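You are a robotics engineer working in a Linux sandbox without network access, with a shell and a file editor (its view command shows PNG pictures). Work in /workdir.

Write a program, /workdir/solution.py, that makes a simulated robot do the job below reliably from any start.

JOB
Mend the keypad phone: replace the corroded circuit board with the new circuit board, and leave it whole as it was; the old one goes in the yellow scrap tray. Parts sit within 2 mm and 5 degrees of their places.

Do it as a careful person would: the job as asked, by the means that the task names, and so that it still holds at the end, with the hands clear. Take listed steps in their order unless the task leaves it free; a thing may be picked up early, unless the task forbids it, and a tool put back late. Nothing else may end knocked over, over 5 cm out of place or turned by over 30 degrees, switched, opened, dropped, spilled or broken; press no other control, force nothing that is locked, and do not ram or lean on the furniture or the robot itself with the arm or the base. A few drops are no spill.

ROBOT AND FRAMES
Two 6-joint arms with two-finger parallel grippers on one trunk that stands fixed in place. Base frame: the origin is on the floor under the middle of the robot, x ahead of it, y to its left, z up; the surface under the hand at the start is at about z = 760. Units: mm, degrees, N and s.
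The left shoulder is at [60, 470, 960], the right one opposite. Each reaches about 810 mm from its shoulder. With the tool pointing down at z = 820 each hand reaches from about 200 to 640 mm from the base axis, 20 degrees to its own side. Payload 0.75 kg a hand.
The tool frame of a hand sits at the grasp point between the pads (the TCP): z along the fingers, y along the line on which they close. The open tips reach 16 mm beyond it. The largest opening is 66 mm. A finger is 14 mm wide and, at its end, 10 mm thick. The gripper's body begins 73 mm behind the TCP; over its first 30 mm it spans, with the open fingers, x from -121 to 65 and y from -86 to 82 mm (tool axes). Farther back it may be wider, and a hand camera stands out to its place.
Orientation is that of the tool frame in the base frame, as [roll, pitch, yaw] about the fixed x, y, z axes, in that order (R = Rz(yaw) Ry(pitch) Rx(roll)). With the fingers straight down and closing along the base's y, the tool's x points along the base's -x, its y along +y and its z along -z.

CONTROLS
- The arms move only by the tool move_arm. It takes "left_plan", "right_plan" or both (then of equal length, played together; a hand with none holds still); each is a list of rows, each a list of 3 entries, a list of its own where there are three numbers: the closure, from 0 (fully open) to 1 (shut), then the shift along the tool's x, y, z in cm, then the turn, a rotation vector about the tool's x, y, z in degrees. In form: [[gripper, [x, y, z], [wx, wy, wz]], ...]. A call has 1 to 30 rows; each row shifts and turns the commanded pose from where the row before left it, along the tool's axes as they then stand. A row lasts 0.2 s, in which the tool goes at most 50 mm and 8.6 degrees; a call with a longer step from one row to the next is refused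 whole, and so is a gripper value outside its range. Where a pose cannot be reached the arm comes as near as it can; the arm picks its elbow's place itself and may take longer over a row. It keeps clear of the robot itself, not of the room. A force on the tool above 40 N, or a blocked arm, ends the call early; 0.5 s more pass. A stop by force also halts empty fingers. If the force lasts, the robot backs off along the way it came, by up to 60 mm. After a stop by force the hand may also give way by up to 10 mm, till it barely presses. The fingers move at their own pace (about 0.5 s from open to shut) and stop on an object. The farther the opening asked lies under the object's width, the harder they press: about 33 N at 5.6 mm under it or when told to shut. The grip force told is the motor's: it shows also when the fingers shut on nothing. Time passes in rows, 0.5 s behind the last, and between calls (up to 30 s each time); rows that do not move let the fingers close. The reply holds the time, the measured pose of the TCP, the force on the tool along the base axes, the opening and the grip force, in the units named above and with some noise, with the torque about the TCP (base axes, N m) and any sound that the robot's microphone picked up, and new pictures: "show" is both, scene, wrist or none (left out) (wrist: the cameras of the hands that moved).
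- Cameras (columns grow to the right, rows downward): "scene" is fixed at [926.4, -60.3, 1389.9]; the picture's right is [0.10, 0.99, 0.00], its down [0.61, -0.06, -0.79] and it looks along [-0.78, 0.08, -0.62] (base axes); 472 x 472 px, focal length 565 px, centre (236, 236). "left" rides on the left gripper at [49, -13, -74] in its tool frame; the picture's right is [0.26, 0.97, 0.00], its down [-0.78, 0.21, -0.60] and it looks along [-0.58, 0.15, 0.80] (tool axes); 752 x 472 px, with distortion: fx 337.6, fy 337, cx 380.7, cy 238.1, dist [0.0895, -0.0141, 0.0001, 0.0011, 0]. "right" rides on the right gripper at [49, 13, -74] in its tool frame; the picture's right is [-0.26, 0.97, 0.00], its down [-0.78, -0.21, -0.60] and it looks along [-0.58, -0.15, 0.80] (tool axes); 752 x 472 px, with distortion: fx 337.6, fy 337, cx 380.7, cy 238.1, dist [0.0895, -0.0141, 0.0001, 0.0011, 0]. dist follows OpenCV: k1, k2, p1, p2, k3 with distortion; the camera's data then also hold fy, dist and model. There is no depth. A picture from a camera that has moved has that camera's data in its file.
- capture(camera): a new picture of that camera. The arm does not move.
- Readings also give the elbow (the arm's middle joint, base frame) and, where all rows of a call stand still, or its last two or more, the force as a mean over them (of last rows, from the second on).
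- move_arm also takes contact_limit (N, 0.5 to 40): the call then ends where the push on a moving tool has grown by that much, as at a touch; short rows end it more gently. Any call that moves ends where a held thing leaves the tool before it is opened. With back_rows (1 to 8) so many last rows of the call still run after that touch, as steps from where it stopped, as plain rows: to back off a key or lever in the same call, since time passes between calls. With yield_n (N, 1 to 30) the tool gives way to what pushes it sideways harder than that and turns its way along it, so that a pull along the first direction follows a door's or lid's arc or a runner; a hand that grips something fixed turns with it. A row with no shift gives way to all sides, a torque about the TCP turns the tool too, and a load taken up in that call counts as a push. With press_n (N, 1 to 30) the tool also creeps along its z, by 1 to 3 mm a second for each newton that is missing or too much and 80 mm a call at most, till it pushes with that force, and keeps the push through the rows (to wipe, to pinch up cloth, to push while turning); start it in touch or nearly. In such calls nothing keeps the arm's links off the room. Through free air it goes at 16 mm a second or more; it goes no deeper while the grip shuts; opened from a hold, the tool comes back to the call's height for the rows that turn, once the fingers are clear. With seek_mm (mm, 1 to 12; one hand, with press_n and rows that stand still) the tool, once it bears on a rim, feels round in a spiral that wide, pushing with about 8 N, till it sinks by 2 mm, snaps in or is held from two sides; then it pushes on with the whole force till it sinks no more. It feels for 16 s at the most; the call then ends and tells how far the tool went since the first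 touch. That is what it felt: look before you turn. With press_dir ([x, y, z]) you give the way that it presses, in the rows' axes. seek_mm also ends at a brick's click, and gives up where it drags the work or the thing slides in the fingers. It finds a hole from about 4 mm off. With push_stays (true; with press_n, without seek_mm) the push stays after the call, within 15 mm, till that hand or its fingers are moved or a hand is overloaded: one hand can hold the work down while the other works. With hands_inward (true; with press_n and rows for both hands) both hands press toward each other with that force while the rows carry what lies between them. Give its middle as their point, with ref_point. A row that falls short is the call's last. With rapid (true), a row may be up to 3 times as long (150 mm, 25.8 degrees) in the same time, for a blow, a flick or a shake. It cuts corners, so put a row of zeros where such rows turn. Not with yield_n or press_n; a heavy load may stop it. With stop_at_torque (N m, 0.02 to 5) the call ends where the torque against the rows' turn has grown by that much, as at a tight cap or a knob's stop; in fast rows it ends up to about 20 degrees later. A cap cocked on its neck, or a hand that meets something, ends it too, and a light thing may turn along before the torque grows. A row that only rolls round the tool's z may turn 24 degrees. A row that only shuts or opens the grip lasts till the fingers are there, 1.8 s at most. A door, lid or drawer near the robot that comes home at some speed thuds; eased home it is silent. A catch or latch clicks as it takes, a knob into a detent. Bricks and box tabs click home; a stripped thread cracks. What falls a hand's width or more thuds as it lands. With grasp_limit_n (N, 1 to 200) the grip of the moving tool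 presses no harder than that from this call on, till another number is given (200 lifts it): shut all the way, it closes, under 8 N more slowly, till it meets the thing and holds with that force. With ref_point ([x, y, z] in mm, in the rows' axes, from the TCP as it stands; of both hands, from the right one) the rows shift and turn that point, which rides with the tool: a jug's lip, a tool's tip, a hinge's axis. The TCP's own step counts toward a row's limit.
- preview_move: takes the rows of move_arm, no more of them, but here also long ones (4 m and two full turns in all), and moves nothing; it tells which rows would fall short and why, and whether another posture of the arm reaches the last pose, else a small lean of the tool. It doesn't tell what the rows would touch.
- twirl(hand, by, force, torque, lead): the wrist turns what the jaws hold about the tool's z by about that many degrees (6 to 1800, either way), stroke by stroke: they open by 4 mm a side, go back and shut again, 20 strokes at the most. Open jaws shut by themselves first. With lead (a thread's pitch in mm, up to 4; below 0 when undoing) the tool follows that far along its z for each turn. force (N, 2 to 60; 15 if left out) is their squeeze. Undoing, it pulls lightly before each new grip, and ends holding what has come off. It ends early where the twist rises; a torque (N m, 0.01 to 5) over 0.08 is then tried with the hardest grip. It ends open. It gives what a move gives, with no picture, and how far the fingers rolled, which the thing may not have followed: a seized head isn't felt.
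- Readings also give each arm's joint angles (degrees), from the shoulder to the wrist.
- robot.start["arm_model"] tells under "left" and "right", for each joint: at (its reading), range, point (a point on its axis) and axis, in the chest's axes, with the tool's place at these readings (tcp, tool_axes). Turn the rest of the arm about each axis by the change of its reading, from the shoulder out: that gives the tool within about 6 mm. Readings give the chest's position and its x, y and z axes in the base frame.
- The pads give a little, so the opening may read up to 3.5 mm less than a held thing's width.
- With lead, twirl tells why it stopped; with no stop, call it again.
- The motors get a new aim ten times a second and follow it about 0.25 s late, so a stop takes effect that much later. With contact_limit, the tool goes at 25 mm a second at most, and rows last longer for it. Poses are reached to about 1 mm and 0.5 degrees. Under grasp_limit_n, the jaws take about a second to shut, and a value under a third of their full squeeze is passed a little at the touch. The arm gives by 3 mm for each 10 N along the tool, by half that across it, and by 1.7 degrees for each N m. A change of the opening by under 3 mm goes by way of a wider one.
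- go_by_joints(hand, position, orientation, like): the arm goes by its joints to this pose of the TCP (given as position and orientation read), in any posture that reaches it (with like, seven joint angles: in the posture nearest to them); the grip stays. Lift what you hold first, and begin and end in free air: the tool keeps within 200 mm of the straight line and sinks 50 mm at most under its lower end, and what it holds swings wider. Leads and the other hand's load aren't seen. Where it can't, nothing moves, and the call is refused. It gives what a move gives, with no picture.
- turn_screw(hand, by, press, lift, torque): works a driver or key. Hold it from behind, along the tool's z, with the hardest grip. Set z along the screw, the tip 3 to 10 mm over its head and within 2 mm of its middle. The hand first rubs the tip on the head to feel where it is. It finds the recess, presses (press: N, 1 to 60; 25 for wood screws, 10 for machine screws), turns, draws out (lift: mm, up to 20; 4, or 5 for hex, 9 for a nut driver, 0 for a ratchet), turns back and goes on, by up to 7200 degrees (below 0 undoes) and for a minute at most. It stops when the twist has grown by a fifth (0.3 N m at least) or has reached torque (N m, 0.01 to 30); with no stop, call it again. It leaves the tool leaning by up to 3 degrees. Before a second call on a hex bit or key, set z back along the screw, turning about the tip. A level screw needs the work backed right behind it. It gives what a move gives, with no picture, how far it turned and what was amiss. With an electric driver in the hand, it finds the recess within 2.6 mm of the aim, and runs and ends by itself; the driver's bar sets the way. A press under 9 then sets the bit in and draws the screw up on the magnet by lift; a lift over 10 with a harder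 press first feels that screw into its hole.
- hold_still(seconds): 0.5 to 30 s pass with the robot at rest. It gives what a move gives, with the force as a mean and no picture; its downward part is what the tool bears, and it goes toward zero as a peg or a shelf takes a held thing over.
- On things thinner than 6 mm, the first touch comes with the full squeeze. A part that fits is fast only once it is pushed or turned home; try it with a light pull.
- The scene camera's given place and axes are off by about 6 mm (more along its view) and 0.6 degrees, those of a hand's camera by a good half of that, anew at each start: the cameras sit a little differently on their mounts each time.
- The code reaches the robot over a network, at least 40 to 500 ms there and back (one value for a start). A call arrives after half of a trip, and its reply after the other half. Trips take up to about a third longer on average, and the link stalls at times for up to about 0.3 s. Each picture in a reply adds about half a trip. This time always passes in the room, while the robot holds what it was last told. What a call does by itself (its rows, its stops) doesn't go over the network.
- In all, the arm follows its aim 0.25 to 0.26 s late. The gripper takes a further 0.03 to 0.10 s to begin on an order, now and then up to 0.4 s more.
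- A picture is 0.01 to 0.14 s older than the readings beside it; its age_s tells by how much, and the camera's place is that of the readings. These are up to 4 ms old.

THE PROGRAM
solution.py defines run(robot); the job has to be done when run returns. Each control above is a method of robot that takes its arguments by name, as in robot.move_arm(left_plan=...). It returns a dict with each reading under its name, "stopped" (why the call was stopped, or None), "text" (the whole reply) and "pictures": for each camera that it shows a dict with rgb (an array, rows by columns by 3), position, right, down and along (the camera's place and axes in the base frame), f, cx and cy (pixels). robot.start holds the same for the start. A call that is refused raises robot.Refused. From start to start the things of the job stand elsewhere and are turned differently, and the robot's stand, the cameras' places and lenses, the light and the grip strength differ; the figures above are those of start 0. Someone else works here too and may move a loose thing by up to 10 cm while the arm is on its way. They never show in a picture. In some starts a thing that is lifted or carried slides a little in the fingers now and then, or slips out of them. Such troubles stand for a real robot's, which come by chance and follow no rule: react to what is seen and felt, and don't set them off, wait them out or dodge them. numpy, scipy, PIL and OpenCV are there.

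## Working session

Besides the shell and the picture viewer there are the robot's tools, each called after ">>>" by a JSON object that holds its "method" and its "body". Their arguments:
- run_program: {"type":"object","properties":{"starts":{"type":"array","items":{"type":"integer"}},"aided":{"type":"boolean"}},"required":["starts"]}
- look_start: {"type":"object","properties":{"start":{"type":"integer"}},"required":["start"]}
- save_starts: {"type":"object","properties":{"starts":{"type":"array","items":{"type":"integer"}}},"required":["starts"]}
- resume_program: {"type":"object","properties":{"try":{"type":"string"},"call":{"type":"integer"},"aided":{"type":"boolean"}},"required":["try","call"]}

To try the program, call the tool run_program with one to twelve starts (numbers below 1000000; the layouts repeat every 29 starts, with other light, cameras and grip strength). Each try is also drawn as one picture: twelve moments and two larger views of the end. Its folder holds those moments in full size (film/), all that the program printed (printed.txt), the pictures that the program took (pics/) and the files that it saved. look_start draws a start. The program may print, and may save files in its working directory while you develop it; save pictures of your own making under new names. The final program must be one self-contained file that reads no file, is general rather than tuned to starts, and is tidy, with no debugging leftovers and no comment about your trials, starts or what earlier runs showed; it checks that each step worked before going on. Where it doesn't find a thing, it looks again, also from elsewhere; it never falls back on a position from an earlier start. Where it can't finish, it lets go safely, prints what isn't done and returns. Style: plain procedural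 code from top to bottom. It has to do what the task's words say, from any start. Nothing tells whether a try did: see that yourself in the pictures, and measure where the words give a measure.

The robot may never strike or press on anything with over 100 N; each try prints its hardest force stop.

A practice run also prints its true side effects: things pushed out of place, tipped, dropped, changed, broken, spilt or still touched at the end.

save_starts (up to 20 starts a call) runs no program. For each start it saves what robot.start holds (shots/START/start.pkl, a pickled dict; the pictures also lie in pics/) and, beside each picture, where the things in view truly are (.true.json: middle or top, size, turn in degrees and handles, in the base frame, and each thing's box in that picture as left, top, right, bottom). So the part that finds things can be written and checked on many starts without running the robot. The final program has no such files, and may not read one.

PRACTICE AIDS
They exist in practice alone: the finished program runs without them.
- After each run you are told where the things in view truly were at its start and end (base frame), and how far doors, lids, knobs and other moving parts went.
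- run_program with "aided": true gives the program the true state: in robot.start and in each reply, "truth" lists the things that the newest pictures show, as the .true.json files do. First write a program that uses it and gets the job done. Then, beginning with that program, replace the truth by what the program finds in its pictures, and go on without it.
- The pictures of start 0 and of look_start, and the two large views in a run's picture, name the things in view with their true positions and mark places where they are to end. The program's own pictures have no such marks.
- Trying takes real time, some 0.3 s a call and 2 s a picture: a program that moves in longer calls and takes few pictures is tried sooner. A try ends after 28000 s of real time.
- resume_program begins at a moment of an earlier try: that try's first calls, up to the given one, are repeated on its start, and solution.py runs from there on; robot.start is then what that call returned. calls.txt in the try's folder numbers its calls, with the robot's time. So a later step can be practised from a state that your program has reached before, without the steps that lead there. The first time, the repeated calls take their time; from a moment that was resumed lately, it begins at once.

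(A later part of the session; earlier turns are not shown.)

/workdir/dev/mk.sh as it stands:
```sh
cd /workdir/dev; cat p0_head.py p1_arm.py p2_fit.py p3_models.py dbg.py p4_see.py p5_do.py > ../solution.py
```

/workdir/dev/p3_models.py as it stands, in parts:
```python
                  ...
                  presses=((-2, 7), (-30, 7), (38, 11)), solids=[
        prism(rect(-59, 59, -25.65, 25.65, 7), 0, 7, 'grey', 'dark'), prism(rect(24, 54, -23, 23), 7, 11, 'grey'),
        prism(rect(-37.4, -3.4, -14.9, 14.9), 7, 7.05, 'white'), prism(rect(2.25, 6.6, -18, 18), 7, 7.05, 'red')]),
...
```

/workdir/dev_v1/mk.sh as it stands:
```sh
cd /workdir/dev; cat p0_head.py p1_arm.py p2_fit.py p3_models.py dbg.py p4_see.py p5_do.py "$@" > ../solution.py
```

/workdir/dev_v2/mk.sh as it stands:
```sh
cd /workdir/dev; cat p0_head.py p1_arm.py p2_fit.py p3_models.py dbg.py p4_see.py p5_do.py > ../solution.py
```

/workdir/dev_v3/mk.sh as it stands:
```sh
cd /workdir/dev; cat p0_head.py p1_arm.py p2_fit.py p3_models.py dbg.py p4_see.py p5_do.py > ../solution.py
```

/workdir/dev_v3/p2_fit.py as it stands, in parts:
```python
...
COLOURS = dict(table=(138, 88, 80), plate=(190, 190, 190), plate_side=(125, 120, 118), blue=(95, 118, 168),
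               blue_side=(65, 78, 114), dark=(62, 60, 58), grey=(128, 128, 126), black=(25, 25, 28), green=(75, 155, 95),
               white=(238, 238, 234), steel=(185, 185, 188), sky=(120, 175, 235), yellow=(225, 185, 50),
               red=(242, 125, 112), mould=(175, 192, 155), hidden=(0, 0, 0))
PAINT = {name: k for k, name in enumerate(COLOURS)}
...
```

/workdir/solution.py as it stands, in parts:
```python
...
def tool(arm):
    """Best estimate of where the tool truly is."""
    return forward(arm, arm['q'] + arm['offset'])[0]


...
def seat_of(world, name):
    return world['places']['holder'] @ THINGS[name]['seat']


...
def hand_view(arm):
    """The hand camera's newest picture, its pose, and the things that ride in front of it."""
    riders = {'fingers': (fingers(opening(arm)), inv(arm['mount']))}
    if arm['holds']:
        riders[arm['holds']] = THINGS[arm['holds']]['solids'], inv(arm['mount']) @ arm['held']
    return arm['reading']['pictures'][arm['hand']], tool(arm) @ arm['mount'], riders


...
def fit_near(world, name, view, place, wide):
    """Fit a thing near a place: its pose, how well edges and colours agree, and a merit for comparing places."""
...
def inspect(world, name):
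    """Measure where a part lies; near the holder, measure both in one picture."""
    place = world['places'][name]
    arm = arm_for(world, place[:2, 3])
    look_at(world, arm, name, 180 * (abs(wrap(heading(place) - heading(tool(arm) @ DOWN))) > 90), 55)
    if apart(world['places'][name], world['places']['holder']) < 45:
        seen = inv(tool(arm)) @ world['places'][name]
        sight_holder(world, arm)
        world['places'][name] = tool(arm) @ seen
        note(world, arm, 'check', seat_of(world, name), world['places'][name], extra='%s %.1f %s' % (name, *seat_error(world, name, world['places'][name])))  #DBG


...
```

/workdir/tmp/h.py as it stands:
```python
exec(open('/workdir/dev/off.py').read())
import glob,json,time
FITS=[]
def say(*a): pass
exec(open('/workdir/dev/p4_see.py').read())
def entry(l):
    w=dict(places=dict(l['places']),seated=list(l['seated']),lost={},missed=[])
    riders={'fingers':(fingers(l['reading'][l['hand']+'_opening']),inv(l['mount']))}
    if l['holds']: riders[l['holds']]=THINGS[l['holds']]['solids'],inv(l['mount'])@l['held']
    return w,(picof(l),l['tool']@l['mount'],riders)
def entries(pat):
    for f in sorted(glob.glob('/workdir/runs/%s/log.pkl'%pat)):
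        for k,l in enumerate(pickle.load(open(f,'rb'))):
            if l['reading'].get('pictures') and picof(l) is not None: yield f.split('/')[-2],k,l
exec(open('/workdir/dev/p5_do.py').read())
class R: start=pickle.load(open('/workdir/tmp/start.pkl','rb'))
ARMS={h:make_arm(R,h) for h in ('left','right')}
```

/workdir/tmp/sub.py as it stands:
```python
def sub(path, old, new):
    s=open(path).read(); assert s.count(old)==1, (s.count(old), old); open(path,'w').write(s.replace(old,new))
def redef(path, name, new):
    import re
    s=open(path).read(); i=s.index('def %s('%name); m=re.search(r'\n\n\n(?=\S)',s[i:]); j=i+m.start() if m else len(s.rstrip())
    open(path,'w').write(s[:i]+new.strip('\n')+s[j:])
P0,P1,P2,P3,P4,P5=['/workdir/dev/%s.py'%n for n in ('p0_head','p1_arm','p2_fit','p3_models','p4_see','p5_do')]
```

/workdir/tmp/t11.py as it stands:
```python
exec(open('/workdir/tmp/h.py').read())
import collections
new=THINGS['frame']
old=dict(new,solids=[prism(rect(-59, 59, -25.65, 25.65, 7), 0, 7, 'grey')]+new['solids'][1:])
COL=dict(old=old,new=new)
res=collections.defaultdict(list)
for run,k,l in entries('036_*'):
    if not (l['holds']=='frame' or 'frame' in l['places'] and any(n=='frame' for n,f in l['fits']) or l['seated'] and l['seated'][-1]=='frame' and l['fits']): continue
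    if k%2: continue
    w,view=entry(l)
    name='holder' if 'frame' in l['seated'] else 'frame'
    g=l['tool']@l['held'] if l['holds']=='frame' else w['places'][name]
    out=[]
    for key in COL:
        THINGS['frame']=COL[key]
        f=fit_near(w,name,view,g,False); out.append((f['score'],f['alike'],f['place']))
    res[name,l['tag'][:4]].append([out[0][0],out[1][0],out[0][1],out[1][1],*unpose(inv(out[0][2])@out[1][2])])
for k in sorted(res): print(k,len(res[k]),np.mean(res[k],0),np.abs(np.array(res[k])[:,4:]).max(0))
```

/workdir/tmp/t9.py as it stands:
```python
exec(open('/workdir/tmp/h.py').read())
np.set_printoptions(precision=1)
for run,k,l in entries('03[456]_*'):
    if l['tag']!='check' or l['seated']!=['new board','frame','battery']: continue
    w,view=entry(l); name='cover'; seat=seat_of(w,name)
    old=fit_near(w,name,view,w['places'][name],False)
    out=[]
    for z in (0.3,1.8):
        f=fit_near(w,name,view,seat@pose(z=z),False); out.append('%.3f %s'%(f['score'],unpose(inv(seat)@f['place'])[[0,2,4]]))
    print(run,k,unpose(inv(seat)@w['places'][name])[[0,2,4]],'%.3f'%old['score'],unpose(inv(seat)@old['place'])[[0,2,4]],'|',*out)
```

```bash
cd /workdir; cat > tmp/ed.py <<'EOF'
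exec(open('/workdir/tmp/sub.py').read())
sub(P3,"0, 7, 'grey', 'dark')","0, 7, 'grey', 'grey_side')")
sub(P2,"""               blue_side=(65, 78, 114), dark=(62, 60, 58), grey=(128, 128, 126), black=(25, 25, 28), green=(75, 155, 95),
               white=(238, 238, 234), steel=(185, 185, 188), sky=(120, 175, 235), yellow=(225, 185, 50),
               red=(242, 125, 112), mould=(175, 192, 155), hidden=(0, 0, 0))""",
"""               blue_side=(65, 78, 114), dark=(62, 60, 58), grey=(128, 128, 126), grey_side=(78, 78, 77), black=(25, 25, 28),
               green=(75, 155, 95), white=(238, 238, 234), steel=(185, 185, 188), sky=(120, 175, 235), yellow=(225, 185, 50),
               red=(242, 125, 112), mould=(175, 192, 155), hidden=(0, 0, 0))""")
EOF
python tmp/ed.py; python tmp/t9.py | cut -c1-150 | awk '{print}' | grep -c "0.9[0-9]* \[ *-*[01]\.[0-9]* *[0-9.]* *-*0\.[0-4]* *\]$"; python tmp/t9.py | cut -c40-150| head -50;  python tmp/t11.py
```

```text
44
[-1.3  1.5 -0.7] | 0.880 [-1.3  1.4 -0.7] 0.892 [-1.3  1.5 -0.6]
[-1.3  0.3 -0.7] | 0.879 [-1.3  0.3 -0.6] 0.880 [-1.3  0.4 -0.6]
[-0.3  2.1  0.3] | 0.931 [-0.3  2.1  0.3] 0.931 [-0.3  2.1  0.3]
[-0.2  2.2  0.3] | 0.931 [-0.1  2.1  0.3] 0.931 [-0.1  2.1  0.3]
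[-0.3  1.   0.3] | 0.930 [-0.2  0.9  0.2] 0.930 [-0.3  0.9  0.3]
[-0.2  1.9  0.3] | 0.935 [-0.1  1.8  0.3] 0.935 [-0.1  1.9  0.3]
[-0.3  1.9  0.3] | 0.935 [-0.2  1.8  0.3] 0.930 [-0.3  1.9  0.3]
[-0.1  2.   0.4] | 0.930 [-0.   1.9  0.4] 0.930 [-0.1  2.   0.4]
[-0.2  0.7  0.4] | 0.941 [-0.2  0.7  0.3] 0.941 [-0.2  0.7  0.4]
[-0.2  2.2  0.3] | 0.929 [-0.1  2.   0.3] 0.929 [-0.1  2.1  0.3]
[-0.3  1.   0.4] | 0.936 [-0.3  0.9  0.3] 0.936 [-0.3  1.   0.3]
[-0.1  1.4  0.1] | 0.924 [-0.   1.3  0.1] 0.924 [-0.1  1.4  0.1]
[-0.1  0.2  0.1] | 0.924 [-0.1  0.2  0.1] 0.918 [-0.1  0.2  0.1]
[-0.   0.4 -0. ] | 0.924 [-0.   0.4 -0. ] 0.924 [-0.   0.4  0. ]
[-0.   0.3 -0. ] | 0.924 [-0.   0.3 -0. ] 0.924 [-0.   0.4  0. ]
[-0.6  1.6  0.1] | 0.917 [-0.5  1.5  0.1] 0.879 [-1.4  1.9 -0.3]
[-0.3  0.5  0.2] | 0.917 [-0.3  0.5  0.2] 0.917 [-0.3  0.5  0.2]
[-0.7  1.8  0.3] | 0.924 [-0.5  1.6  0.2] 0.924 [-0.6  1.6  0.3]
[-1.8  1.  -0.5] | 0.924 [-0.3  0.5  0.3] 0.924 [-0.3  0.6  0.3]
[-0.4  1.7  0.4] | 0.924 [-0.4  1.6  0.3] 0.924 [-0.4  1.7  0.4]
[-0.3  0.6  0.5] | 0.924 [-0.3  0.6  0.4] 0.924 [-0.3  0.6  0.4]
[-0.5  1.4 -0.1] | 0.929 [-0.5  1.3 -0.1] 0.929 [-0.5  1.4 -0.1]
[-0.1  1.3 -0.1] | 0.924 [-0.1  1.3 -0.1] 0.924 [-0.1  1.3 -0. ]
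[-0.   0.2 -0. ] | 0.930 [-0.   0.2 -0. ] 0.930 [-0.   0.2  0. ]
[-0.9  1.3 -0.6] | 0.902 [ 0.2  1.1 -0.1] 0.902 [ 0.2  1.1 -0. ]
[-1.1  0.2 -0.7] | 0.899 [-1.1  0.2 -0.6] 0.899 [-1.2  0.3 -0.6]
-0.3  1.9  0.3] | 0.936 [-0.2  1.8  0.2] 0.936 [-0.2  1.8  0.2]
[-0.2  0.7  0.2] | 0.935 [-0.2  0.7  0.2] 0.935 [-0.2  0.7  0.2]
[-0.   1.5 -0. ] | 0.930 [-0.   1.4 -0. ] 0.930 [-0.   1.5 -0. ]
[-0.   0.3 -0. ] | 0.913 [-0.   0.4  0. ] 0.913 [-0.1  0.4  0. ]
[-1.2  1.8 -0.7] | 0.924 [0.1 1.5 0.1] 0.925 [0.  1.5 0.1]
[-0.1  0.4  0.1] | 0.913 [-0.1  0.4  0.2] 0.913 [-0.1  0.4  0.2]
[0.  1.5 0.2] | 0.913 [0.  1.5 0.2] 0.913 [0.  1.5 0.2]
[-0.1  0.4  0.2] | 0.924 [-0.1  0.3  0.2] 0.924 [-0.1  0.4  0.2]
[-1.2  1.4 -0.8] | 0.906 [-0.1  1.1 -0. ] 0.906 [-0.1  1.2  0. ]
[ 0.  -0.  -0.1] | 0.888 [0. 0. 0.] 0.888 [-0.   0.1  0. ]
[-1.7  2.1 -0.7] | 0.901 [-1.6  2.1 -0.8] 0.901 [-1.7  2.1 -0.7]
[-1.5  2.  -0.8] | 0.901 [-1.5  2.  -0.8] 0.901 [-1.5  2.  -0.7]
[-1.4  2.1 -0.8] | 0.935 [-0.1  1.7 -0.1] 0.935 [-0.1  1.7 -0. ]
[ 0.   1.7 -0. ] | 0.941 [ 0.   1.7 -0. ] 0.941 [ 0.   1.7 -0. ]
[-1.4  0.9 -0.9] | 0.935 [-0.   0.6 -0. ] 0.930 [-0.   0.6 -0. ]
[-1.2  2.1 -0.9] | 0.930 [ 0.1  1.7 -0. ] 0.930 [ 0.1  1.8 -0. ]
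[-0.   1.7 -0.1] | 0.936 [ 0.   1.7 -0.1] 0.936 [-0.   1.7 -0.1]
[-0.   0.5 -0.1] | 0.936 [-0.   0.5 -0. ] 0.942 [-0.   0.6 -0. ]
[-0.   0.5 -0. ] | 0.941 [-0.   0.5 -0. ] 0.941 [-0.   0.6  0. ]
[-0.   0.5 -0. ] | 0.936 [-0.   0.5 -0. ] 0.936 [-0.1  0.6 -0. ]
[-0.4  1.5  0.1] | 0.942 [-0.4  1.4  0.1] 0.942 [-0.4  1.4  0.2]
2 1.4 0.2] | 0.919 [0.2 1.4 0.2] 0.913 [0.2 1.5 0.2]
[-0.1  0.3  0.2] | 0.930 [-0.1  0.2  0.2] 0.931 [-0.1  0.3  0.2]
.   1.5  0.1] | 0.936 [-0.   1.4  0.1] 0.931 [-0.   1.5  0.2]
('frame', 'carr') 28 [ 0.88  0.87  0.83  0.83  0.05 -0.02 -0.07 -0.05  0.   -0.01] [0.5  0.17 0.54 0.32 0.76 0.27]
('frame', 'lift') 6 [ 0.91  0.91  0.8   0.8   0.    0.   -0.    0.    0.   -0.  ] [0. 0. 0. 0. 0. 0.]
('frame', 'look') 11 [ 0.94  0.95  0.84  0.85 -0.08  0.01  0.11  0.06  0.01 -0.  ] [0.42 0.05 0.54 0.19 0.12 0.02]
('frame', 'seat') 9 [ 0.93  0.92  0.82  0.82 -0.02  0.01  0.01  0.04  0.    0.01] [0.14 0.03 0.13 0.13 0.04 0.03]
('frame', 'take') 7 [ 0.93  0.91  0.79  0.79 -0.02  0.    0.02  0.03  0.01 -0.  ] [0.16 0.03 0.15 0.17 0.07 0.01]
('holder', 'carr') 24 [ 0.25  0.25  0.25  0.25 -0.01  0.    0.01 -0.03 -0.01  0.01] [0.15 0.22 0.06 0.67 0.1  0.14]
('holder', 'chec') 3 [ 0.92  0.95  0.85  0.85  0.02 -0.    0.02  0.    0.09 -0.02] [0.04 0.01 0.05 0.01 0.13 0.02]
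('holder', 'lift') 4 [ 0.22  0.22  0.22  0.22 -0.    0.    0.   -0.   -0.01  0.  ] [0.01 0.   0.   0.   0.02 0.01]
('holder', 'look') 13 [ 0.62  0.63  0.57  0.57  0.02  0.   -0.01  0.03  0.02 -0.  ] [0.07 0.07 0.09 0.34 0.1  0.02]
('holder', 'seat') 12 [ 0.91  0.91  0.86  0.87 -0.02 -0.01  0.01  0.01  0.01 -0.02] [0.19 0.03 0.06 0.03 0.13 0.06]
('holder', 'surv') 1 [ 0.59  0.61  0.6   0.61 -0.02 -0.04  0.1   0.07  0.06  0.04] [0.02 0.04 0.1  0.07 0.06 0.04]
('holder', 'take') 21 [ 0.48  0.48  0.4   0.4   0.    0.    0.   -0.02 -0.    0.  ] [0.04 0.09 0.1  0.35 0.05 0.1 ]
```

```bash
cd /workdir; cat > tmp/ed.py <<'EOF'
exec(open('/workdir/tmp/sub.py').read())
sub(P2,"grey_side=(78, 78, 77)","grey_side=(70, 70, 70)")
sub(P5,"""        world['places'][name] = tool(arm) @ seen
""","""        fits = [fit_near(world, name, hand_view(arm), guess, False) for guess in (tool(arm) @ seen, seat_of(world, name))]
        world['places'][name] = max(fits, key=lambda found: found['score'])['place']
""")
EOF
python tmp/ed.py; sh dev/mk.sh; python -c "import ast;ast.parse(open('/workdir/solution.py').read())"
```

```text
(no output)
```

>>> {"method": "run_program", "body": {"starts": [45,52,53,54,55,56,57,58,59,60]}}

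```text
start 45: the program ran to its end; ended at 564 s after 184 calls; force stops 0; side effects: none; picture: runs/037_start45/film.png
truly, at the start (base frame, mm): new circuit board middle [436.0, 197.0, 770.0], turned 12.0 degrees; inner frame middle [450.0, 50.0, 792.0], turned -90.0 degrees; blue back cover middle [450.0, 50.0, 798.0], turned -90.0 degrees; yellow scrap tray top [450.0, -115.0, 764.0], turned -90.0 degrees; yellow scrap tray middle [450.0, -115.0, 771.0], turned -90.0 degrees; keypad phone holder middle [450.0, 50.0, 774.0], turned -90.0 degrees; board rest middle [492.0, 196.0, 765.0], turned -66.0 degrees; charging plug middle [523.0, -280.0, 763.0], turned -90.0 degrees; charging cable middle [491.0, -363.0, 763.0]; spare battery middle [665.0, -75.0, 763.0], turned -90.0 degrees; spare battery middle [665.0, -140.0, 763.0], turned -90.0 degrees; phone with a flat battery middle [650.0, -210.0, 764.0], turned 90.0 degrees; spare battery middle [665.0, -10.0, 763.0], turned -90.0 degrees
truly, at the end (base frame, mm): inner frame middle [450.0, 49.0, 792.0], turned -90.0 degrees; blue back cover middle [450.0, 49.0, 798.0], turned -90.0 degrees; corroded circuit board middle [447.0, -119.0, 767.0], turned -91.0 degrees; yellow scrap tray top [449.0, -116.0, 764.0], turned -90.0 degrees; charging cable middle [491.0, -363.0, 763.0]; charging plug middle [523.0, -280.0, 763.0], turned -90.0 degrees; board rest middle [492.0, 196.0, 765.0], turned -66.0 degrees; yellow scrap tray middle [449.0, -116.0, 771.0], turned -90.0 degrees; keypad phone holder middle [450.0, 49.0, 774.0], turned -90.0 degrees; bench charger middle [590.0, -510.0, 777.0], turned -90.0 degrees
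The phone is mended and the old board is in the tray.

start 52: the program ran to its end; ended at 580 s after 197 calls; force stops 0; side effects: none; picture: runs/037_start52/film.png
truly, at the start (base frame, mm): new circuit board middle [451.0, 209.0, 763.0], turned 109.0 degrees; inner frame middle [450.0, -50.0, 792.0], turned -90.0 degrees; blue back cover middle [450.0, -50.0, 798.0], turned -90.0 degrees; yellow scrap tray top [450.0, -215.0, 764.0], turned -90.0 degrees; yellow scrap tray middle [450.0, -215.0, 771.0], turned -90.0 degrees; keypad phone holder middle [450.0, -50.0, 774.0], turned -90.0 degrees; board rest middle [450.0, 95.0, 765.0], turned -90.0 degrees; charging plug middle [523.0, -380.0, 763.0], turned -90.0 degrees; charging cable middle [491.0, -463.0, 763.0]; phone with a flat battery middle [650.0, -310.0, 764.0], turned 90.0 degrees; spare battery middle [665.0, -240.0, 763.0], turned -90.0 degrees; spare battery middle [665.0, -175.0, 763.0], turned -90.0 degrees; spare battery middle [665.0, -110.0, 763.0], turned -90.0 degrees
truly, at the end (base frame, mm): new circuit board middle [450.0, -51.0, 789.0], turned -90.0 degrees; inner frame middle [450.0, -51.0, 792.0], turned -90.0 degrees; blue back cover middle [450.0, -51.0, 798.0], turned -90.0 degrees; corroded circuit board middle [447.0, -214.0, 767.0], turned -90.0 degrees; yellow scrap tray top [450.0, -215.0, 764.0], turned -90.0 degrees; yellow scrap tray middle [450.0, -215.0, 771.0], turned -90.0 degrees; charging plug middle [523.0, -380.0, 763.0], turned -90.0 degrees; charging cable middle [491.0, -463.0, 763.0]; board rest middle [450.0, 95.0, 765.0], turned -90.0 degrees; keypad phone holder middle [450.0, -51.0, 774.0], turned -90.0 degrees; phone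 with a flat battery middle [650.0, -310.0, 764.0], turned 90.0 degrees
truly, parts that move: warming plate key slides from 0 (shut) to 2 (open) mm: -0 at the start, -0 to -0 on the way, -0 at the end
The phone is mended and the old board is in the tray.

start 53: the program ran to its end; ended at 688 s after 206 calls; force stops 0; side effects: none; picture: runs/037_start53/film.png
truly, at the start (base frame, mm): new circuit board middle [442.0, 239.0, 765.0], turned 90.0 degrees; inner frame middle [350.0, 50.0, 792.0], turned -90.0 degrees; blue back cover middle [350.0, 50.0, 798.0], turned -90.0 degrees; yellow scrap tray top [350.0, -115.0, 764.0], turned -90.0 degrees; yellow scrap tray middle [350.0, -115.0, 771.0], turned -90.0 degrees; keypad phone holder middle [350.0, 50.0, 774.0], turned -90.0 degrees; board rest middle [432.0, 191.0, 765.0], turned -104.0 degrees; spare battery middle [565.0, -75.0, 763.0], turned -90.0 degrees; spare battery middle [565.0, -10.0, 763.0], turned -90.0 degrees; spare battery middle [565.0, -140.0, 763.0], turned -90.0 degrees; charging plug middle [423.0, -280.0, 763.0], turned -90.0 degrees; phone with a flat battery middle [550.0, -210.0, 764.0], turned 90.0 degrees; charging cable middle [391.0, -363.0, 763.0]; finger cot box middle [690.0, 394.0, 778.0], turned -61.0 degrees
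truly, at the end (base frame, mm): inner frame middle [350.0, 52.0, 792.0], turned -92.0 degrees; blue back cover middle [350.0, 52.0, 798.0], turned -92.0 degrees; corroded circuit board middle [348.0, -114.0, 767.0], turned -90.0 degrees; yellow scrap tray top [350.0, -115.0, 764.0], turned -90.0 degrees; charging cable middle [391.0, -363.0, 763.0]; charging plug middle [423.0, -280.0, 763.0], turned -90.0 degrees; board rest middle [432.0, 191.0, 765.0], turned -104.0 degrees; yellow scrap tray middle [350.0, -115.0, 771.0], turned -90.0 degrees; bench charger middle [490.0, -510.0, 777.0], turned -90.0 degrees; keypad phone holder middle [350.0, 52.0, 774.0], turned -92.0 degrees; phone with a flat battery middle [550.0, -210.0, 764.0], turned 90.0 degrees; warming plate key middle [610.0, -440.0, 788.0], slid to -0.0 (shut 0.0, open 2.0); spare battery middle [565.0, -140.0, 763.0], turned -90.0 degrees; screen warming plate middle [680.0, -370.0, 797.0], turned -90.0 degrees
truly, parts that move: warming plate key slides from 0 (shut) to 2 (open) mm: -0 at the start, -0 to -0 on the way, -0 at the end
the left hand was stopped: stopped in row 6 (left hand): the held thing left the tool; the commanded pose is now the measured one
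The phone is mended and the old board is in the tray.

start 54: the program ran to its end; ended at 629 s after 186 calls; force stops 0; side effects: none; picture: runs/037_start54/film.png
truly, at the start (base frame, mm): new circuit board middle [385.0, 235.0, 769.0], turned 27.0 degrees; inner frame middle [400.0, 50.0, 792.0], turned -90.0 degrees; blue back cover middle [400.0, 50.0, 798.0], turned -90.0 degrees; yellow scrap tray top [400.0, -115.0, 764.0], turned -90.0 degrees; yellow scrap tray middle [400.0, -115.0, 771.0], turned -90.0 degrees; keypad phone holder middle [400.0, 50.0, 774.0], turned -90.0 degrees; charging plug middle [473.0, -280.0, 763.0], turned -90.0 degrees; board rest middle [447.0, 185.0, 765.0], turned -119.0 degrees; charging cable middle [441.0, -363.0, 763.0]; spare battery middle [615.0, -140.0, 763.0], turned -90.0 degrees; phone with a flat battery middle [600.0, -210.0, 764.0], turned 90.0 degrees; spare battery middle [615.0, -75.0, 763.0], turned -90.0 degrees; spare battery middle [615.0, -10.0, 763.0], turned -90.0 degrees
truly, at the end (base frame, mm): inner frame middle [400.0, 50.0, 792.0], turned -90.0 degrees; blue back cover middle [400.0, 50.0, 798.0], turned -90.0 degrees; corroded circuit board middle [402.0, -117.0, 767.0], turned -91.0 degrees; yellow scrap tray top [400.0, -118.0, 764.0], turned -90.0 degrees; charging cable middle [441.0, -363.0, 763.0]; charging plug middle [473.0, -280.0, 763.0], turned -90.0 degrees; board rest middle [447.0, 185.0, 765.0], turned -119.0 degrees; yellow scrap tray middle [400.0, -118.0, 771.0], turned -90.0 degrees; keypad phone holder middle [400.0, 50.0, 774.0], turned -90.0 degrees; bench charger middle [540.0, -510.0, 777.0], turned -90.0 degrees; phone with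 a flat battery middle [600.0, -210.0, 764.0], turned 90.0 degrees
The phone is mended and the old board is in the tray.

start 55: the program ran to its end; ended at 565 s after 177 calls; force stops 0; side effects: none; picture: runs/037_start55/film.png
truly, at the start (base frame, mm): new circuit board middle [435.0, 167.0, 765.0], turned -146.0 degrees; inner frame middle [350.0, 0.0, 792.0], turned -90.0 degrees; blue back cover middle [350.0, 0.0, 798.0], turned -90.0 degrees; yellow scrap tray top [350.0, -165.0, 764.0], turned -90.0 degrees; yellow scrap tray middle [350.0, -165.0, 771.0], turned -90.0 degrees; board rest middle [350.0, 145.0, 765.0], turned -90.0 degrees; keypad phone holder middle [350.0, 0.0, 774.0], turned -90.0 degrees; charging plug middle [423.0, -330.0, 763.0], turned -90.0 degrees; spare battery middle [565.0, -190.0, 763.0], turned -90.0 degrees; spare battery middle [565.0, -125.0, 763.0], turned -90.0 degrees; phone with a flat battery middle [550.0, -260.0, 764.0], turned 90.0 degrees; spare battery middle [565.0, -60.0, 763.0], turned -90.0 degrees; charging cable middle [391.0, -413.0, 763.0]; finger cot box middle [690.0, 344.0, 778.0], turned -61.0 degrees; rubber band middle [734.0, 194.0, 761.0]; screen warming plate middle [680.0, -420.0, 797.0], turned -90.0 degrees
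truly, at the end (base frame, mm): inner frame middle [350.0, -1.0, 792.0], turned -90.0 degrees; blue back cover middle [350.0, -1.0, 798.0], turned -90.0 degrees; corroded circuit board middle [351.0, -163.0, 767.0], turned -90.0 degrees; yellow scrap tray top [350.0, -165.0, 764.0], turned -90.0 degrees; charging cable middle [391.0, -413.0, 763.0]; charging plug middle [423.0, -330.0, 763.0], turned -90.0 degrees; yellow scrap tray middle [350.0, -165.0, 771.0], turned -90.0 degrees; board rest middle [350.0, 145.0, 765.0], turned -90.0 degrees; phone with a flat battery middle [550.0, -260.0, 764.0], turned 90.0 degrees; keypad phone holder middle [350.0, -1.0, 774.0], turned -90.0 degrees; warming plate key middle [610.0, -490.0, 788.0], slid to -0.0 (shut 0.0, open 2.0); spare battery middle [565.0, -125.0, 763.0], turned -90.0 degrees
truly, parts that move: warming plate key slides from 0 (shut) to 2 (open) mm: -0 at the start, -0 to -0 on the way, -0 at the end; long tweezers leg turns from 0 (shut) to 3 (open) degrees: -0 at the start, -0 to -0 on the way, -0 at the end
the new board is not where it was
The phone is mended and the old board is in the tray.

start 56: the program ran to its end; ended at 578 s after 182 calls; force stops 0; side effects: none; picture: runs/037_start56/film.png
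truly, at the start (base frame, mm): new circuit board middle [449.0, 185.0, 769.0], turned 140.0 degrees; inner frame middle [350.0, 0.0, 792.0], turned -90.0 degrees; blue back cover middle [350.0, 0.0, 798.0], turned -90.0 degrees; yellow scrap tray top [350.0, -165.0, 764.0], turned -90.0 degrees; board rest middle [426.0, 130.0, 765.0], turned -114.0 degrees; keypad phone holder middle [350.0, 0.0, 774.0], turned -90.0 degrees; yellow scrap tray middle [350.0, -165.0, 771.0], turned -90.0 degrees; spare battery middle [565.0, -60.0, 763.0], turned -90.0 degrees; charging plug middle [423.0, -330.0, 763.0], turned -90.0 degrees; spare battery middle [565.0, -125.0, 763.0], turned -90.0 degrees; spare battery middle [565.0, -190.0, 763.0], turned -90.0 degrees; phone with a flat battery middle [550.0, -260.0, 764.0], turned 90.0 degrees
truly, at the end (base frame, mm): new circuit board middle [350.0, 0.0, 789.0], turned -90.0 degrees; inner frame middle [350.0, 1.0, 792.0], turned -90.0 degrees; blue back cover middle [350.0, 1.0, 798.0], turned -90.0 degrees; corroded circuit board middle [349.0, -165.0, 767.0], turned -90.0 degrees; yellow scrap tray top [350.0, -165.0, 764.0], turned -90.0 degrees; charging plug middle [423.0, -330.0, 763.0], turned -90.0 degrees; charging cable middle [391.0, -413.0, 763.0]; yellow scrap tray middle [350.0, -165.0, 771.0], turned -90.0 degrees; board rest middle [426.0, 130.0, 765.0], turned -114.0 degrees; phone with a flat battery middle [550.0, -260.0, 764.0], turned 90.0 degrees; bench charger middle [490.0, -560.0, 777.0], turned -90.0 degrees; spare battery middle [565.0, -190.0, 763.0], turned -90.0 degrees; keypad phone holder middle [350.0, 1.0, 774.0], turned -90.0 degrees; spare battery middle [565.0, -125.0, 763.0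], turned -90.0 degrees; warming plate key middle [610.0, -490.0, 788.0], slid to -0.0 (shut 0.0, open 2.0)
truly, parts that move: warming plate key slides from 0 (shut) to 2 (open) mm: -0 at the start, -0 to -0 on the way, -0 at the end
The phone is mended and the old board is in the tray.

start 57: the program ran to its end; ended at 577 s after 185 calls; force stops 0; side effects: none; picture: runs/037_start57/film.png
truly, at the start (base frame, mm): new circuit board middle [333.0, 112.0, 772.0], turned -141.0 degrees; inner frame middle [350.0, -50.0, 792.0], turned -90.0 degrees; blue back cover middle [350.0, -50.0, 798.0], turned -90.0 degrees; yellow scrap tray top [350.0, -215.0, 764.0], turned -90.0 degrees; board rest middle [291.0, 95.0, 765.0], turned -59.0 degrees; charging plug middle [423.0, -380.0, 763.0], turned -90.0 degrees; keypad phone holder middle [350.0, -50.0, 774.0], turned -90.0 degrees; yellow scrap tray middle [350.0, -215.0, 771.0], turned -90.0 degrees; phone with a flat battery middle [550.0, -310.0, 764.0], turned 90.0 degrees; spare battery middle [565.0, -240.0, 763.0], turned -90.0 degrees; spare battery middle [565.0, -175.0, 763.0], turned -90.0 degrees; charging cable middle [391.0, -463.0, 763.0]; spare battery middle [565.0, -110.0, 763.0], turned -90.0 degrees; screen warming plate middle [680.0, -470.0, 797.0], turned -90.0 degrees; bench charger middle [490.0, -610.0, 777.0], turned -90.0 degrees
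truly, at the end (base frame, mm): new circuit board middle [350.0, -50.0, 789.0], turned -90.0 degrees; inner frame middle [350.0, -50.0, 792.0], turned -91.0 degrees; blue back cover middle [350.0, -50.0, 798.0], turned -90.0 degrees; corroded circuit board middle [353.0, -213.0, 767.0], turned -90.0 degrees; yellow scrap tray top [350.0, -215.0, 764.0], turned -90.0 degrees; yellow scrap tray middle [350.0, -215.0, 771.0], turned -90.0 degrees; charging plug middle [423.0, -380.0, 763.0], turned -90.0 degrees; charging cable middle [391.0, -463.0, 763.0]; board rest middle [291.0, 95.0, 765.0], turned -59.0 degrees; phone with a flat battery middle [550.0, -310.0, 764.0], turned 90.0 degrees; keypad phone holder middle [350.0, -50.0, 774.0], turned -90.0 degrees; spare battery middle [565.0, -240.0, 763.0], turned -90.0 degrees; spare battery middle [565.0, -175.0, 763.0], turned -90.0 degrees; bench charger middle [490.0, -610.0, 777.0], turned -90.0 degrees; spare battery middle [565.0, -110.0, 763.0], turned -90.0 degrees; warming plate key middle [610.0, -540.0, 788.0], slid to -0.0 (shut 0.0, open 2.0)
truly, parts that move: warming plate key slides from 0 (shut) to 2 (open) mm: -0 at the start, -0 to -0 on the way, -0 at the end
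The phone is mended and the old board is in the tray.

start 58: the program ran to its end; ended at 606 s after 190 calls; force stops 0; side effects: none; picture: runs/037_start58/film.png
truly, at the start (base frame, mm): new circuit board middle [463.0, 188.0, 765.0], turned 151.0 degrees; inner frame middle [350.0, -50.0, 792.0], turned -90.0 degrees; blue back cover middle [350.0, -50.0, 798.0], turned -90.0 degrees; yellow scrap tray top [350.0, -215.0, 764.0], turned -90.0 degrees; yellow scrap tray middle [350.0, -215.0, 771.0], turned -90.0 degrees; keypad phone holder middle [350.0, -50.0, 774.0], turned -90.0 degrees; board rest middle [430.0, 102.0, 765.0], turned -63.0 degrees; spare battery middle [565.0, -175.0, 763.0], turned -90.0 degrees; spare battery middle [565.0, -110.0, 763.0], turned -90.0 degrees; charging plug middle [423.0, -380.0, 763.0], turned -90.0 degrees; spare battery middle [565.0, -240.0, 763.0], turned -90.0 degrees; phone with a flat battery middle [550.0, -310.0, 764.0], turned 90.0 degrees; charging cable middle [391.0, -463.0, 763.0]
truly, at the end (base frame, mm): new circuit board middle [350.0, -50.0, 789.0], turned -90.0 degrees; inner frame middle [350.0, -50.0, 792.0], turned -90.0 degrees; blue back cover middle [350.0, -50.0, 798.0], turned -90.0 degrees; corroded circuit board middle [350.0, -215.0, 767.0], turned -90.0 degrees; yellow scrap tray top [349.0, -213.0, 764.0], turned -90.0 degrees; yellow scrap tray middle [349.0, -213.0, 771.0], turned -90.0 degrees; charging plug middle [423.0, -380.0, 763.0], turned -90.0 degrees; charging cable middle [391.0, -463.0, 763.0]; phone with a flat battery middle [550.0, -310.0, 764.0], turned 90.0 degrees; board rest middle [430.0, 102.0, 765.0], turned -63.0 degrees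; keypad phone holder middle [350.0, -50.0, 774.0], turned -90.0 degrees; spare battery middle [565.0, -240.0, 763.0], turned -90.0 degrees; spare battery middle [565.0, -175.0, 763.0], turned -90.0 degrees; bench charger middle [490.0, -610.0, 777.0], turned -90.0 degrees; spare battery middle [565.0, -110.0, 763.0], turned -90.0 degrees
truly, parts that move: warming plate key slides from 0 (shut) to 2 (open) mm: -0 at the start, -0 to -0 on the way, -0 at the end
The phone is mended and the old board is in the tray.

start 59: the program ran to its end; ended at 663 s after 207 calls; force stops 0; side effects: none; picture: runs/037_start59/film.png
truly, at the start (base frame, mm): new circuit board middle [396.0, 181.0, 769.0], turned -37.0 degrees; inner frame middle [350.0, 50.0, 792.0], turned -90.0 degrees; blue back cover middle [350.0, 50.0, 798.0], turned -90.0 degrees; yellow scrap tray top [350.0, -115.0, 764.0], turned -90.0 degrees; board rest middle [327.0, 171.0, 765.0], turned -79.0 degrees; keypad phone holder middle [350.0, 50.0, 774.0], turned -90.0 degrees; yellow scrap tray middle [350.0, -115.0, 771.0], turned -90.0 degrees; charging plug middle [423.0, -280.0, 763.0], turned -90.0 degrees; spare battery middle [565.0, -140.0, 763.0], turned -90.0 degrees; spare battery middle [565.0, -75.0, 763.0], turned -90.0 degrees; phone with a flat battery middle [550.0, -210.0, 764.0], turned 90.0 degrees; spare battery middle [565.0, -10.0, 763.0], turned -90.0 degrees; charging cable middle [391.0, -363.0, 763.0]; rubber band middle [734.0, 244.0, 761.0]; finger cot box middle [690.0, 394.0, 778.0], turned -61.0 degrees
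truly, at the end (base frame, mm): inner frame middle [350.0, 50.0, 792.0], turned -90.0 degrees; blue back cover middle [350.0, 50.0, 798.0], turned -90.0 degrees; corroded circuit board middle [351.0, -118.0, 767.0], turned -90.0 degrees; yellow scrap tray top [350.0, -115.0, 764.0], turned -90.0 degrees; charging cable middle [391.0, -363.0, 763.0]; board rest middle [326.0, 171.0, 765.0], turned -79.0 degrees; yellow scrap tray middle [350.0, -115.0, 771.0], turned -90.0 degrees; bench charger middle [490.0, -510.0, 777.0], turned -90.0 degrees; keypad phone holder middle [350.0, 50.0, 774.0], turned -90.0 degrees; phone with a flat battery middle [550.0, -210.0, 764.0], turned 90.0 degrees; warming plate key middle [610.0, -440.0, 788.0], slid to -0.0 (shut 0.0, open 2.0); spare battery middle [565.0, -140.0, 763.0], turned -90.0 degrees
truly, parts that move: warming plate key slides from 0 (shut) to 2 (open) mm: -0 at the start, -0 to -0 on the way, -0 at the end
the left hand was stopped: stopped in row 13 (left hand): the held thing left the tool; the commanded pose is now the measured one
the left hand was stopped: stopped in row 7 (left hand): the held thing left the tool; the commanded pose is now the measured one
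The phone is mended and the old board is in the tray.

start 60: the program ran to its end; ended at 577 s after 191 calls; force stops 0; side effects: none; picture: runs/037_start60/film.png
truly, at the start (base frame, mm): new circuit board middle [318.0, 139.0, 763.0], turned -88.0 degrees; inner frame middle [350.0, 50.0, 792.0], turned -90.0 degrees; blue back cover middle [350.0, 50.0, 798.0], turned -90.0 degrees; yellow scrap tray top [350.0, -115.0, 764.0], turned -90.0 degrees; board rest middle [350.0, 195.0, 765.0], turned -90.0 degrees; yellow scrap tray middle [350.0, -115.0, 771.0], turned -90.0 degrees; keypad phone holder middle [350.0, 50.0, 774.0], turned -90.0 degrees; spare battery middle [565.0, -75.0, 763.0], turned -90.0 degrees; charging plug middle [423.0, -280.0, 763.0], turned -90.0 degrees; spare battery middle [565.0, -140.0, 763.0], turned -90.0 degrees; spare battery middle [565.0, -10.0, 763.0], turned -90.0 degrees; phone with a flat battery middle [550.0, -210.0, 764.0], turned 90.0 degrees; charging cable middle [391.0, -363.0, 763.0]; finger cot box middle [690.0, 394.0, 778.0], turned -61.0 degrees; rubber band middle [734.0, 244.0, 761.0]; spare parts box middle [690.0, 508.0, 793.0], turned -90.0 degrees
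truly, at the end (base frame, mm): inner frame middle [350.0, 51.0, 792.0], turned -90.0 degrees; blue back cover middle [350.0, 51.0, 798.0], turned -90.0 degrees; corroded circuit board middle [352.0, -112.0, 767.0], turned -90.0 degrees; yellow scrap tray top [350.0, -112.0, 764.0], turned -90.0 degrees; charging cable middle [391.0, -363.0, 763.0]; charging plug middle [423.0, -280.0, 763.0], turned -90.0 degrees; board rest middle [350.0, 194.0, 765.0], turned -88.0 degrees; yellow scrap tray middle [350.0, -112.0, 771.0], turned -90.0 degrees; bench charger middle [490.0, -510.0, 777.0], turned -90.0 degrees; phone with a flat battery middle [550.0, -210.0, 764.0], turned 90.0 degrees; keypad phone holder middle [350.0, 51.0, 774.0], turned -90.0 degrees; warming plate key middle [610.0, -440.0, 788.0], slid to -0.0 (shut 0.0, open 2.0); spare battery middle [565.0, -140.0, 763.0], turned -90.0 degrees
truly, parts that move: warming plate key slides from 0 (shut) to 2 (open) mm: -0 at the start, -0 to -0 on the way, -0 at the end
the right hand was stopped: stopped in row 7 (right hand): the held thing left the tool; the commanded pose is now the measured one
The phone is mended and the old board is in the tray.
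```

```bash
cd /workdir; for d in runs/037_*; do echo "== $d"; grep -E "heard|check|!!!" $d/trace.txt | sed -E 's/F \[.*o [0-9.]+ //; s/hol [0-9./]+//g; s/(cov|fra|bat|new|old) [0-9./]+//g' | cut -c1-110 | tr -s ' ' | tr '\n' '|' | cut -c1-1500; echo; done
```

```text
== runs/037_start45
 heard: pop 84| heard: pop 190| 87 374 l check [ 0.2 0.2 -1. 0.1 -0.8 0.3] new board 0.6 [-0.2 -0.2 -1.7 -1.8]|101 416 l check [-0.1 -0.2 1.4 -0.1 0.3 0. ] frame 0.2 [1.1 1. 1.7 1.8]| heard: snap 422| heard: pop 434| heard: snap 440|106 444 l check [ 0. -0.2 0.1 0. 0.1 -0.1] frame 0.3 [0. 0.1 0.2 0.2]|119 480 l check [ 0.4 -0.2 0. 0. -0.2 0.1] battery 0.4 [ 0.1 0.1 -0.1 -0.1]| heard: snap 515|133 521 l check [-0.2 -0.2 0.5 0. 0.2 0.1] cover 0.3 [0.2 0.2 0.7 0.7]|138 548 l check [-0.1 -0.2 0.4 0.1 0.2 0.1] cover 0.3 [0.2 0.2 0.7 0.6]|!!! The phone is mended and the old board is in the tray.|

== runs/037_start52
 heard: pop 85| heard: pop 195| 93 382 r check [ 0.2 -0.1 -0.4 -0.2 -0.5 -0.1] new board 0.3 [ 0.1 -0. -0.9 -0.8]| heard: snap 422|109 428 r check [ 0. 0. 0.2 -0.3 0.2 0. ] frame 0.1 [ 0.2 -0.2 0.2 0.5]|114 453 r check [ 0. 0. 0.2 -0.3 0.2 0. ] frame 0.0 [ 0.1 -0.2 0.3 0.6]|132 500 r check [ 0.5 -0.3 0.3 -0.2 0.1 -0.1] battery 0.5 [0.3 0.1 0.2 0.4]|148 544 r check [ 0. 0.1 1.4 -0.1 0.2 -0.2] cover 0.3 [1.3 1.2 1.5 1.6]| heard: snap 550|153 570 r check [-0.1 0. 0.2 -0.3 0.2 0. ] cover 0.1 [ 0.1 -0.1 0.3 0.6]|!!! The phone is mended and the old board is in the tray.|

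== runs/037_start53
 heard: pop 89|!!! the left hand was stopped: stopped in row 6 (left hand): the held thing left the tool; the commanded pose | 23 158 l check [ 0. -0.2 0.4 0. 0.3 -0.1] battery 0.3 [0.3 0.3 0.6 0.6]| heard: pop 248| 98 465 l check [ 0.6 0.2 -1. 0.3 -1.1 0.2] new board 0.6 [-0.1 0.1 -1.9 -2.1]|117 518 l check [ 0. -0.1 1.6 -0.3 0.3 -0.1] frame 0.3 [1.4 1.2 1.9 2.1]| heard: snap 524|122 545 l check [-0.2 -0.1 0.2 0. 0.1 -0.1] frame 0.3 [0. 0.1 0.3 0.2]|142 598 l check [ 0.4 0.2 0.4 -0.1 0. -0.1] battery 0.4 [0.5 0.4 0.4 0.4]|158 645 l check [-0.1 -0.1 1.5 0. 0. -0.1] cover 0.2 [1.6 1.6 1.5 1.5]| heard: snap 651|163 671 l check [-0.2 -0.2 0.4 -0.1 0.1 -0.1] cover 0.3 [0.4 0.3 0.5 0.6]|!!! The phone is mended and the old board is in the tray.|

== runs/037_start54
 heard: pop 87| heard: pop 198| 84 403 l check [ 0.1 0. -0.6 -0.1 -0.6 0.2] new board 0.2 [ 0. -0. -1.1 -1.1]|100 452 l check [-0.2 -0.3 1.4 -0.2 0.3 0. ] frame 0.3 [1.3 1.1 1.6 1.8]| heard: snap 459|105 480 l check [-0.1 -0.2 0.2 -0.1 0.1 0. ] frame 0.2 [0.2 0.1 0.2 0.3]|123 532 l check [ 0.3 0.3 0.2 0. -0.1 0. ] battery 0.3 [0.2 0.2 0.1 0.1]|140 583 l check [ 0. -0.4 1.6 0. 0.1 0.2] cover 0.7 [1.5 1.4 1.7 1.8]| heard: snap 590|145 610 l check [-0.3 -0.2 0.6 -0.2 0.3 0.3] cover 0.5 [0.5 0.2 0.8 1. ]|!!! The phone is mended and the old board is in the tray.|

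== runs/037_start55
 heard: pop 70| heard: pop 210|!!! the new board is not where it was| 79 369 l check [ 0.3 0.2 -1.2 0.3 -1. 0.5] new board 0.7 [-0.3 -0.1 -2. -2.3]| 94 412 l check [-0.3 0. 1.4 0.1 0.4 0. ] frame 0.3 [0.9 1. 1.8 1.7]| heard: snap 418| 99 437 l check [-0.3 -0.2 0.2 0.1 0.3 0. ] frame 0.3 [-0.1 -0. 0.5 0.4]|115 481 l check [ 0.2 0. 0.5 -0.1 0.1 -0.2] battery 0.3 [0.5 0.4 0.6 0.6]|129 521 l check [-0.4 -0.3 1.8 -0.1 0.4 0. ] cover 0.4 [1.5 1.3 2.1 2.3]| heard: snap 527|134 548 l check [-0.3 -0.2 0.7 -0.2 0.4 0.1] cover 0.4 [0.3 0.2 1. 1.2]|!!! The phone is mended and the old board is in the tray.|

== runs/037_start56
 heard: pop 122| heard: pop 255| 81 377 l check [ 0.2 0. -1.1 0.2 -0.7 0.1] new board 0.3 [-0.5 -0.4 -1.7 -1.9]| 97 428 r check [ 0. 0.1 1.4 0.2 0.4 -0.1] frame 0.2 [1. 1.1 1.9 1.8]| heard: snap 433|102 454 r check [-0.1 0. 0.1 0. 0.2 -0.1] frame 0.2 [-0. -0.1 0.2 0.3]|119 498 r check [ 0.3 0.1 0.6 -0.1 0.1 -0.1] battery 0.3 [0.6 0.5 0.6 0.7]| heard: snap 538| heard: pop 540|136 544 r check [-0.4 -0.7 0. -0.3 -0.1 -0.1] cover 0.8 [ 0.1 -0.1 -0.2 0. ]| heard: snap 549|141 567 r check [-0.3 0. 0.1 -0.1 0. -0.1] cover 0.4 [0.2 0.1 0.1 0.2]|!!! The phone is mended and the old board is in the tray.|

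== runs/037_start57
 heard: pop 103| heard: pop 231| 87 394 r check [ 0.2 -0.3 -0.7 0. -0.9 0.1] new board 0.3 [ 0.1 0.1 -1.5 -1.5]|102 434 r check [-0.2 0.2 1.2 0. 0.4 -0.3] frame 0.5 [0.8 0.8 1.7 1.7]| heard: snap 440|107 459 r check [ 0. 0.1 0.1 -0.1 0.3 -0.3] frame 0.4 [-0.3 -0.3 0.4 0.4]|124 502 r check [ 0.3 -0.1 0.1 0. -0.5 0.1] battery 0.3 [ 0.4 0.4 -0.1 -0.2]|139 542 r check [ 0. -0.1 0.9 -0.2 -0.2 -0.1] cover 0.2 [1.2 1. 0.7 0.9]| heard: snap 548|144 566 r check [ 0. 0. 0.1 -0.3 -0.1 -0.1] cover 0.1 [ 0.4 0.1 -0.2 0.1]|!!! The phone is mended and the old board is in the tray.|

== runs/037_start58
 heard: pop 82| heard: pop 202| 89 400 r check [ 0.2 -0.2 -0.5 -0.2 -0.4 -0.1] new board 0.3 [-0. -0.2 -1. -0.8]|106 450 r check [-0.2 -0.2 1.2 -0.1 0.3 0. ] frame 0.2 [0.9 0.8 1.5 1.6]| heard: snap 456| heard: pop 465| heard: snap 470|111 476 r check [-0.1 0. 0.1 0. 0.3 -0.2] frame 0.2 [-0.2 -0.3 0.4 0.4]|129 525 r check [ 0.2 0.3 0.5 -0.1 0.2 0. ] battery 0.3 [0.4 0.4 0.6 0.6]|144 570 r check [-0.5 0. 1.2 -0.3 -0.1 0. ] cover 0.5 [1.4 1.1 1. 1.3]| heard: snap 576|149 595 r check [ 0. 0. 0. -0.2 0. 0. ] cover 0.1 [ 0.1 -0. -0.1 0.1]|!!! The phone is mended and the old board is in the tray.|

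== runs/037_start59
 heard: pop 74| heard: pop 186|!!! the left hand was stopped: stopped in row 13 (left hand): the held thing left the tool; the commanded pose| 35 207 l check [ 4.1 -5.4 4.2 -0.2 -0.5 61.5] frame 70.8 [4.7 4.4 3.8 4.1]| 95 423 l check [ 0.3 0.3 -1.1 0.1 -0.9 0.3] new board 0.6 [-0.4 -0.3 -1.9 -2. ]|112 471 l check [ 0. -0.2 1.6 -0.2 0.3 0.1] frame 0.3 [1.4 1.2 1.9 2.1]| heard: snap 477|117 496 l check [-0.2 -0.1 0.3 -0.1 0.2 0.1] frame 0.3 [0.2 0.1 0.5 0.6]|!!! the left hand was stopped: stopped in row 7 (left hand): the held thing left the tool; the commanded pose |141 579 l check [ 0.2 -0.1 0.1 0. -0.2 0.4] battery 0.4 [ 0.2 0.2 -0. -0. ]|156 620 l check [-0.3 -0.2 1.8 -0.1 0.3 0. ] cover 0.4 [1.5 1.3 2. 2.2]| heard: snap 627|161 646 l check [-0.3 -0.2 0.7 -0.2 0.4 0.1] cover 0.3 [0.3 0.1 1. 1.2]|!!! The phone is mended and the old board is in the tray.|

== runs/037_start60
 heard: pop 83| heard: pop 193|!!! the right hand was stopped: stopped in row 7 (right hand): the held thing left the tool; the commanded pos| 89 395 l check [ 0.2 0.3 -1. -0.1 -0.9 0.2] new board 0.6 [-0.1 -0.3 -1.9 -1.8]|106 439 l check [-0.1 -0.4 1.3 0. 0.1 -0.2] frame 0.6 [1.1 1.2 1.4 1.3]| heard: snap 445|111 463 l check [ 0. -0.2 0.1 -0.2 0. -0.1] frame 0.3 [ 0.2 0. -0. 0.2]|125 498 l check [ 0.2 0. 0.2 0.1 -0.3 0.4] battery 0.4 [0.4 0.4 0.1 0.1]|140 536 l check [ 0. -0.1 1.5 0. -0.1 -0.1] cover 0.3 [1.5 1.5 1.4 1.4]| heard: snap 542|145 560 l check [-0.3 -0.2 0.4 -0.1 0. -0.1] cover 0.3 [0.4 0.4 0.3 0.4]|!!! The phone is mended and the old board is in the tray.|
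```

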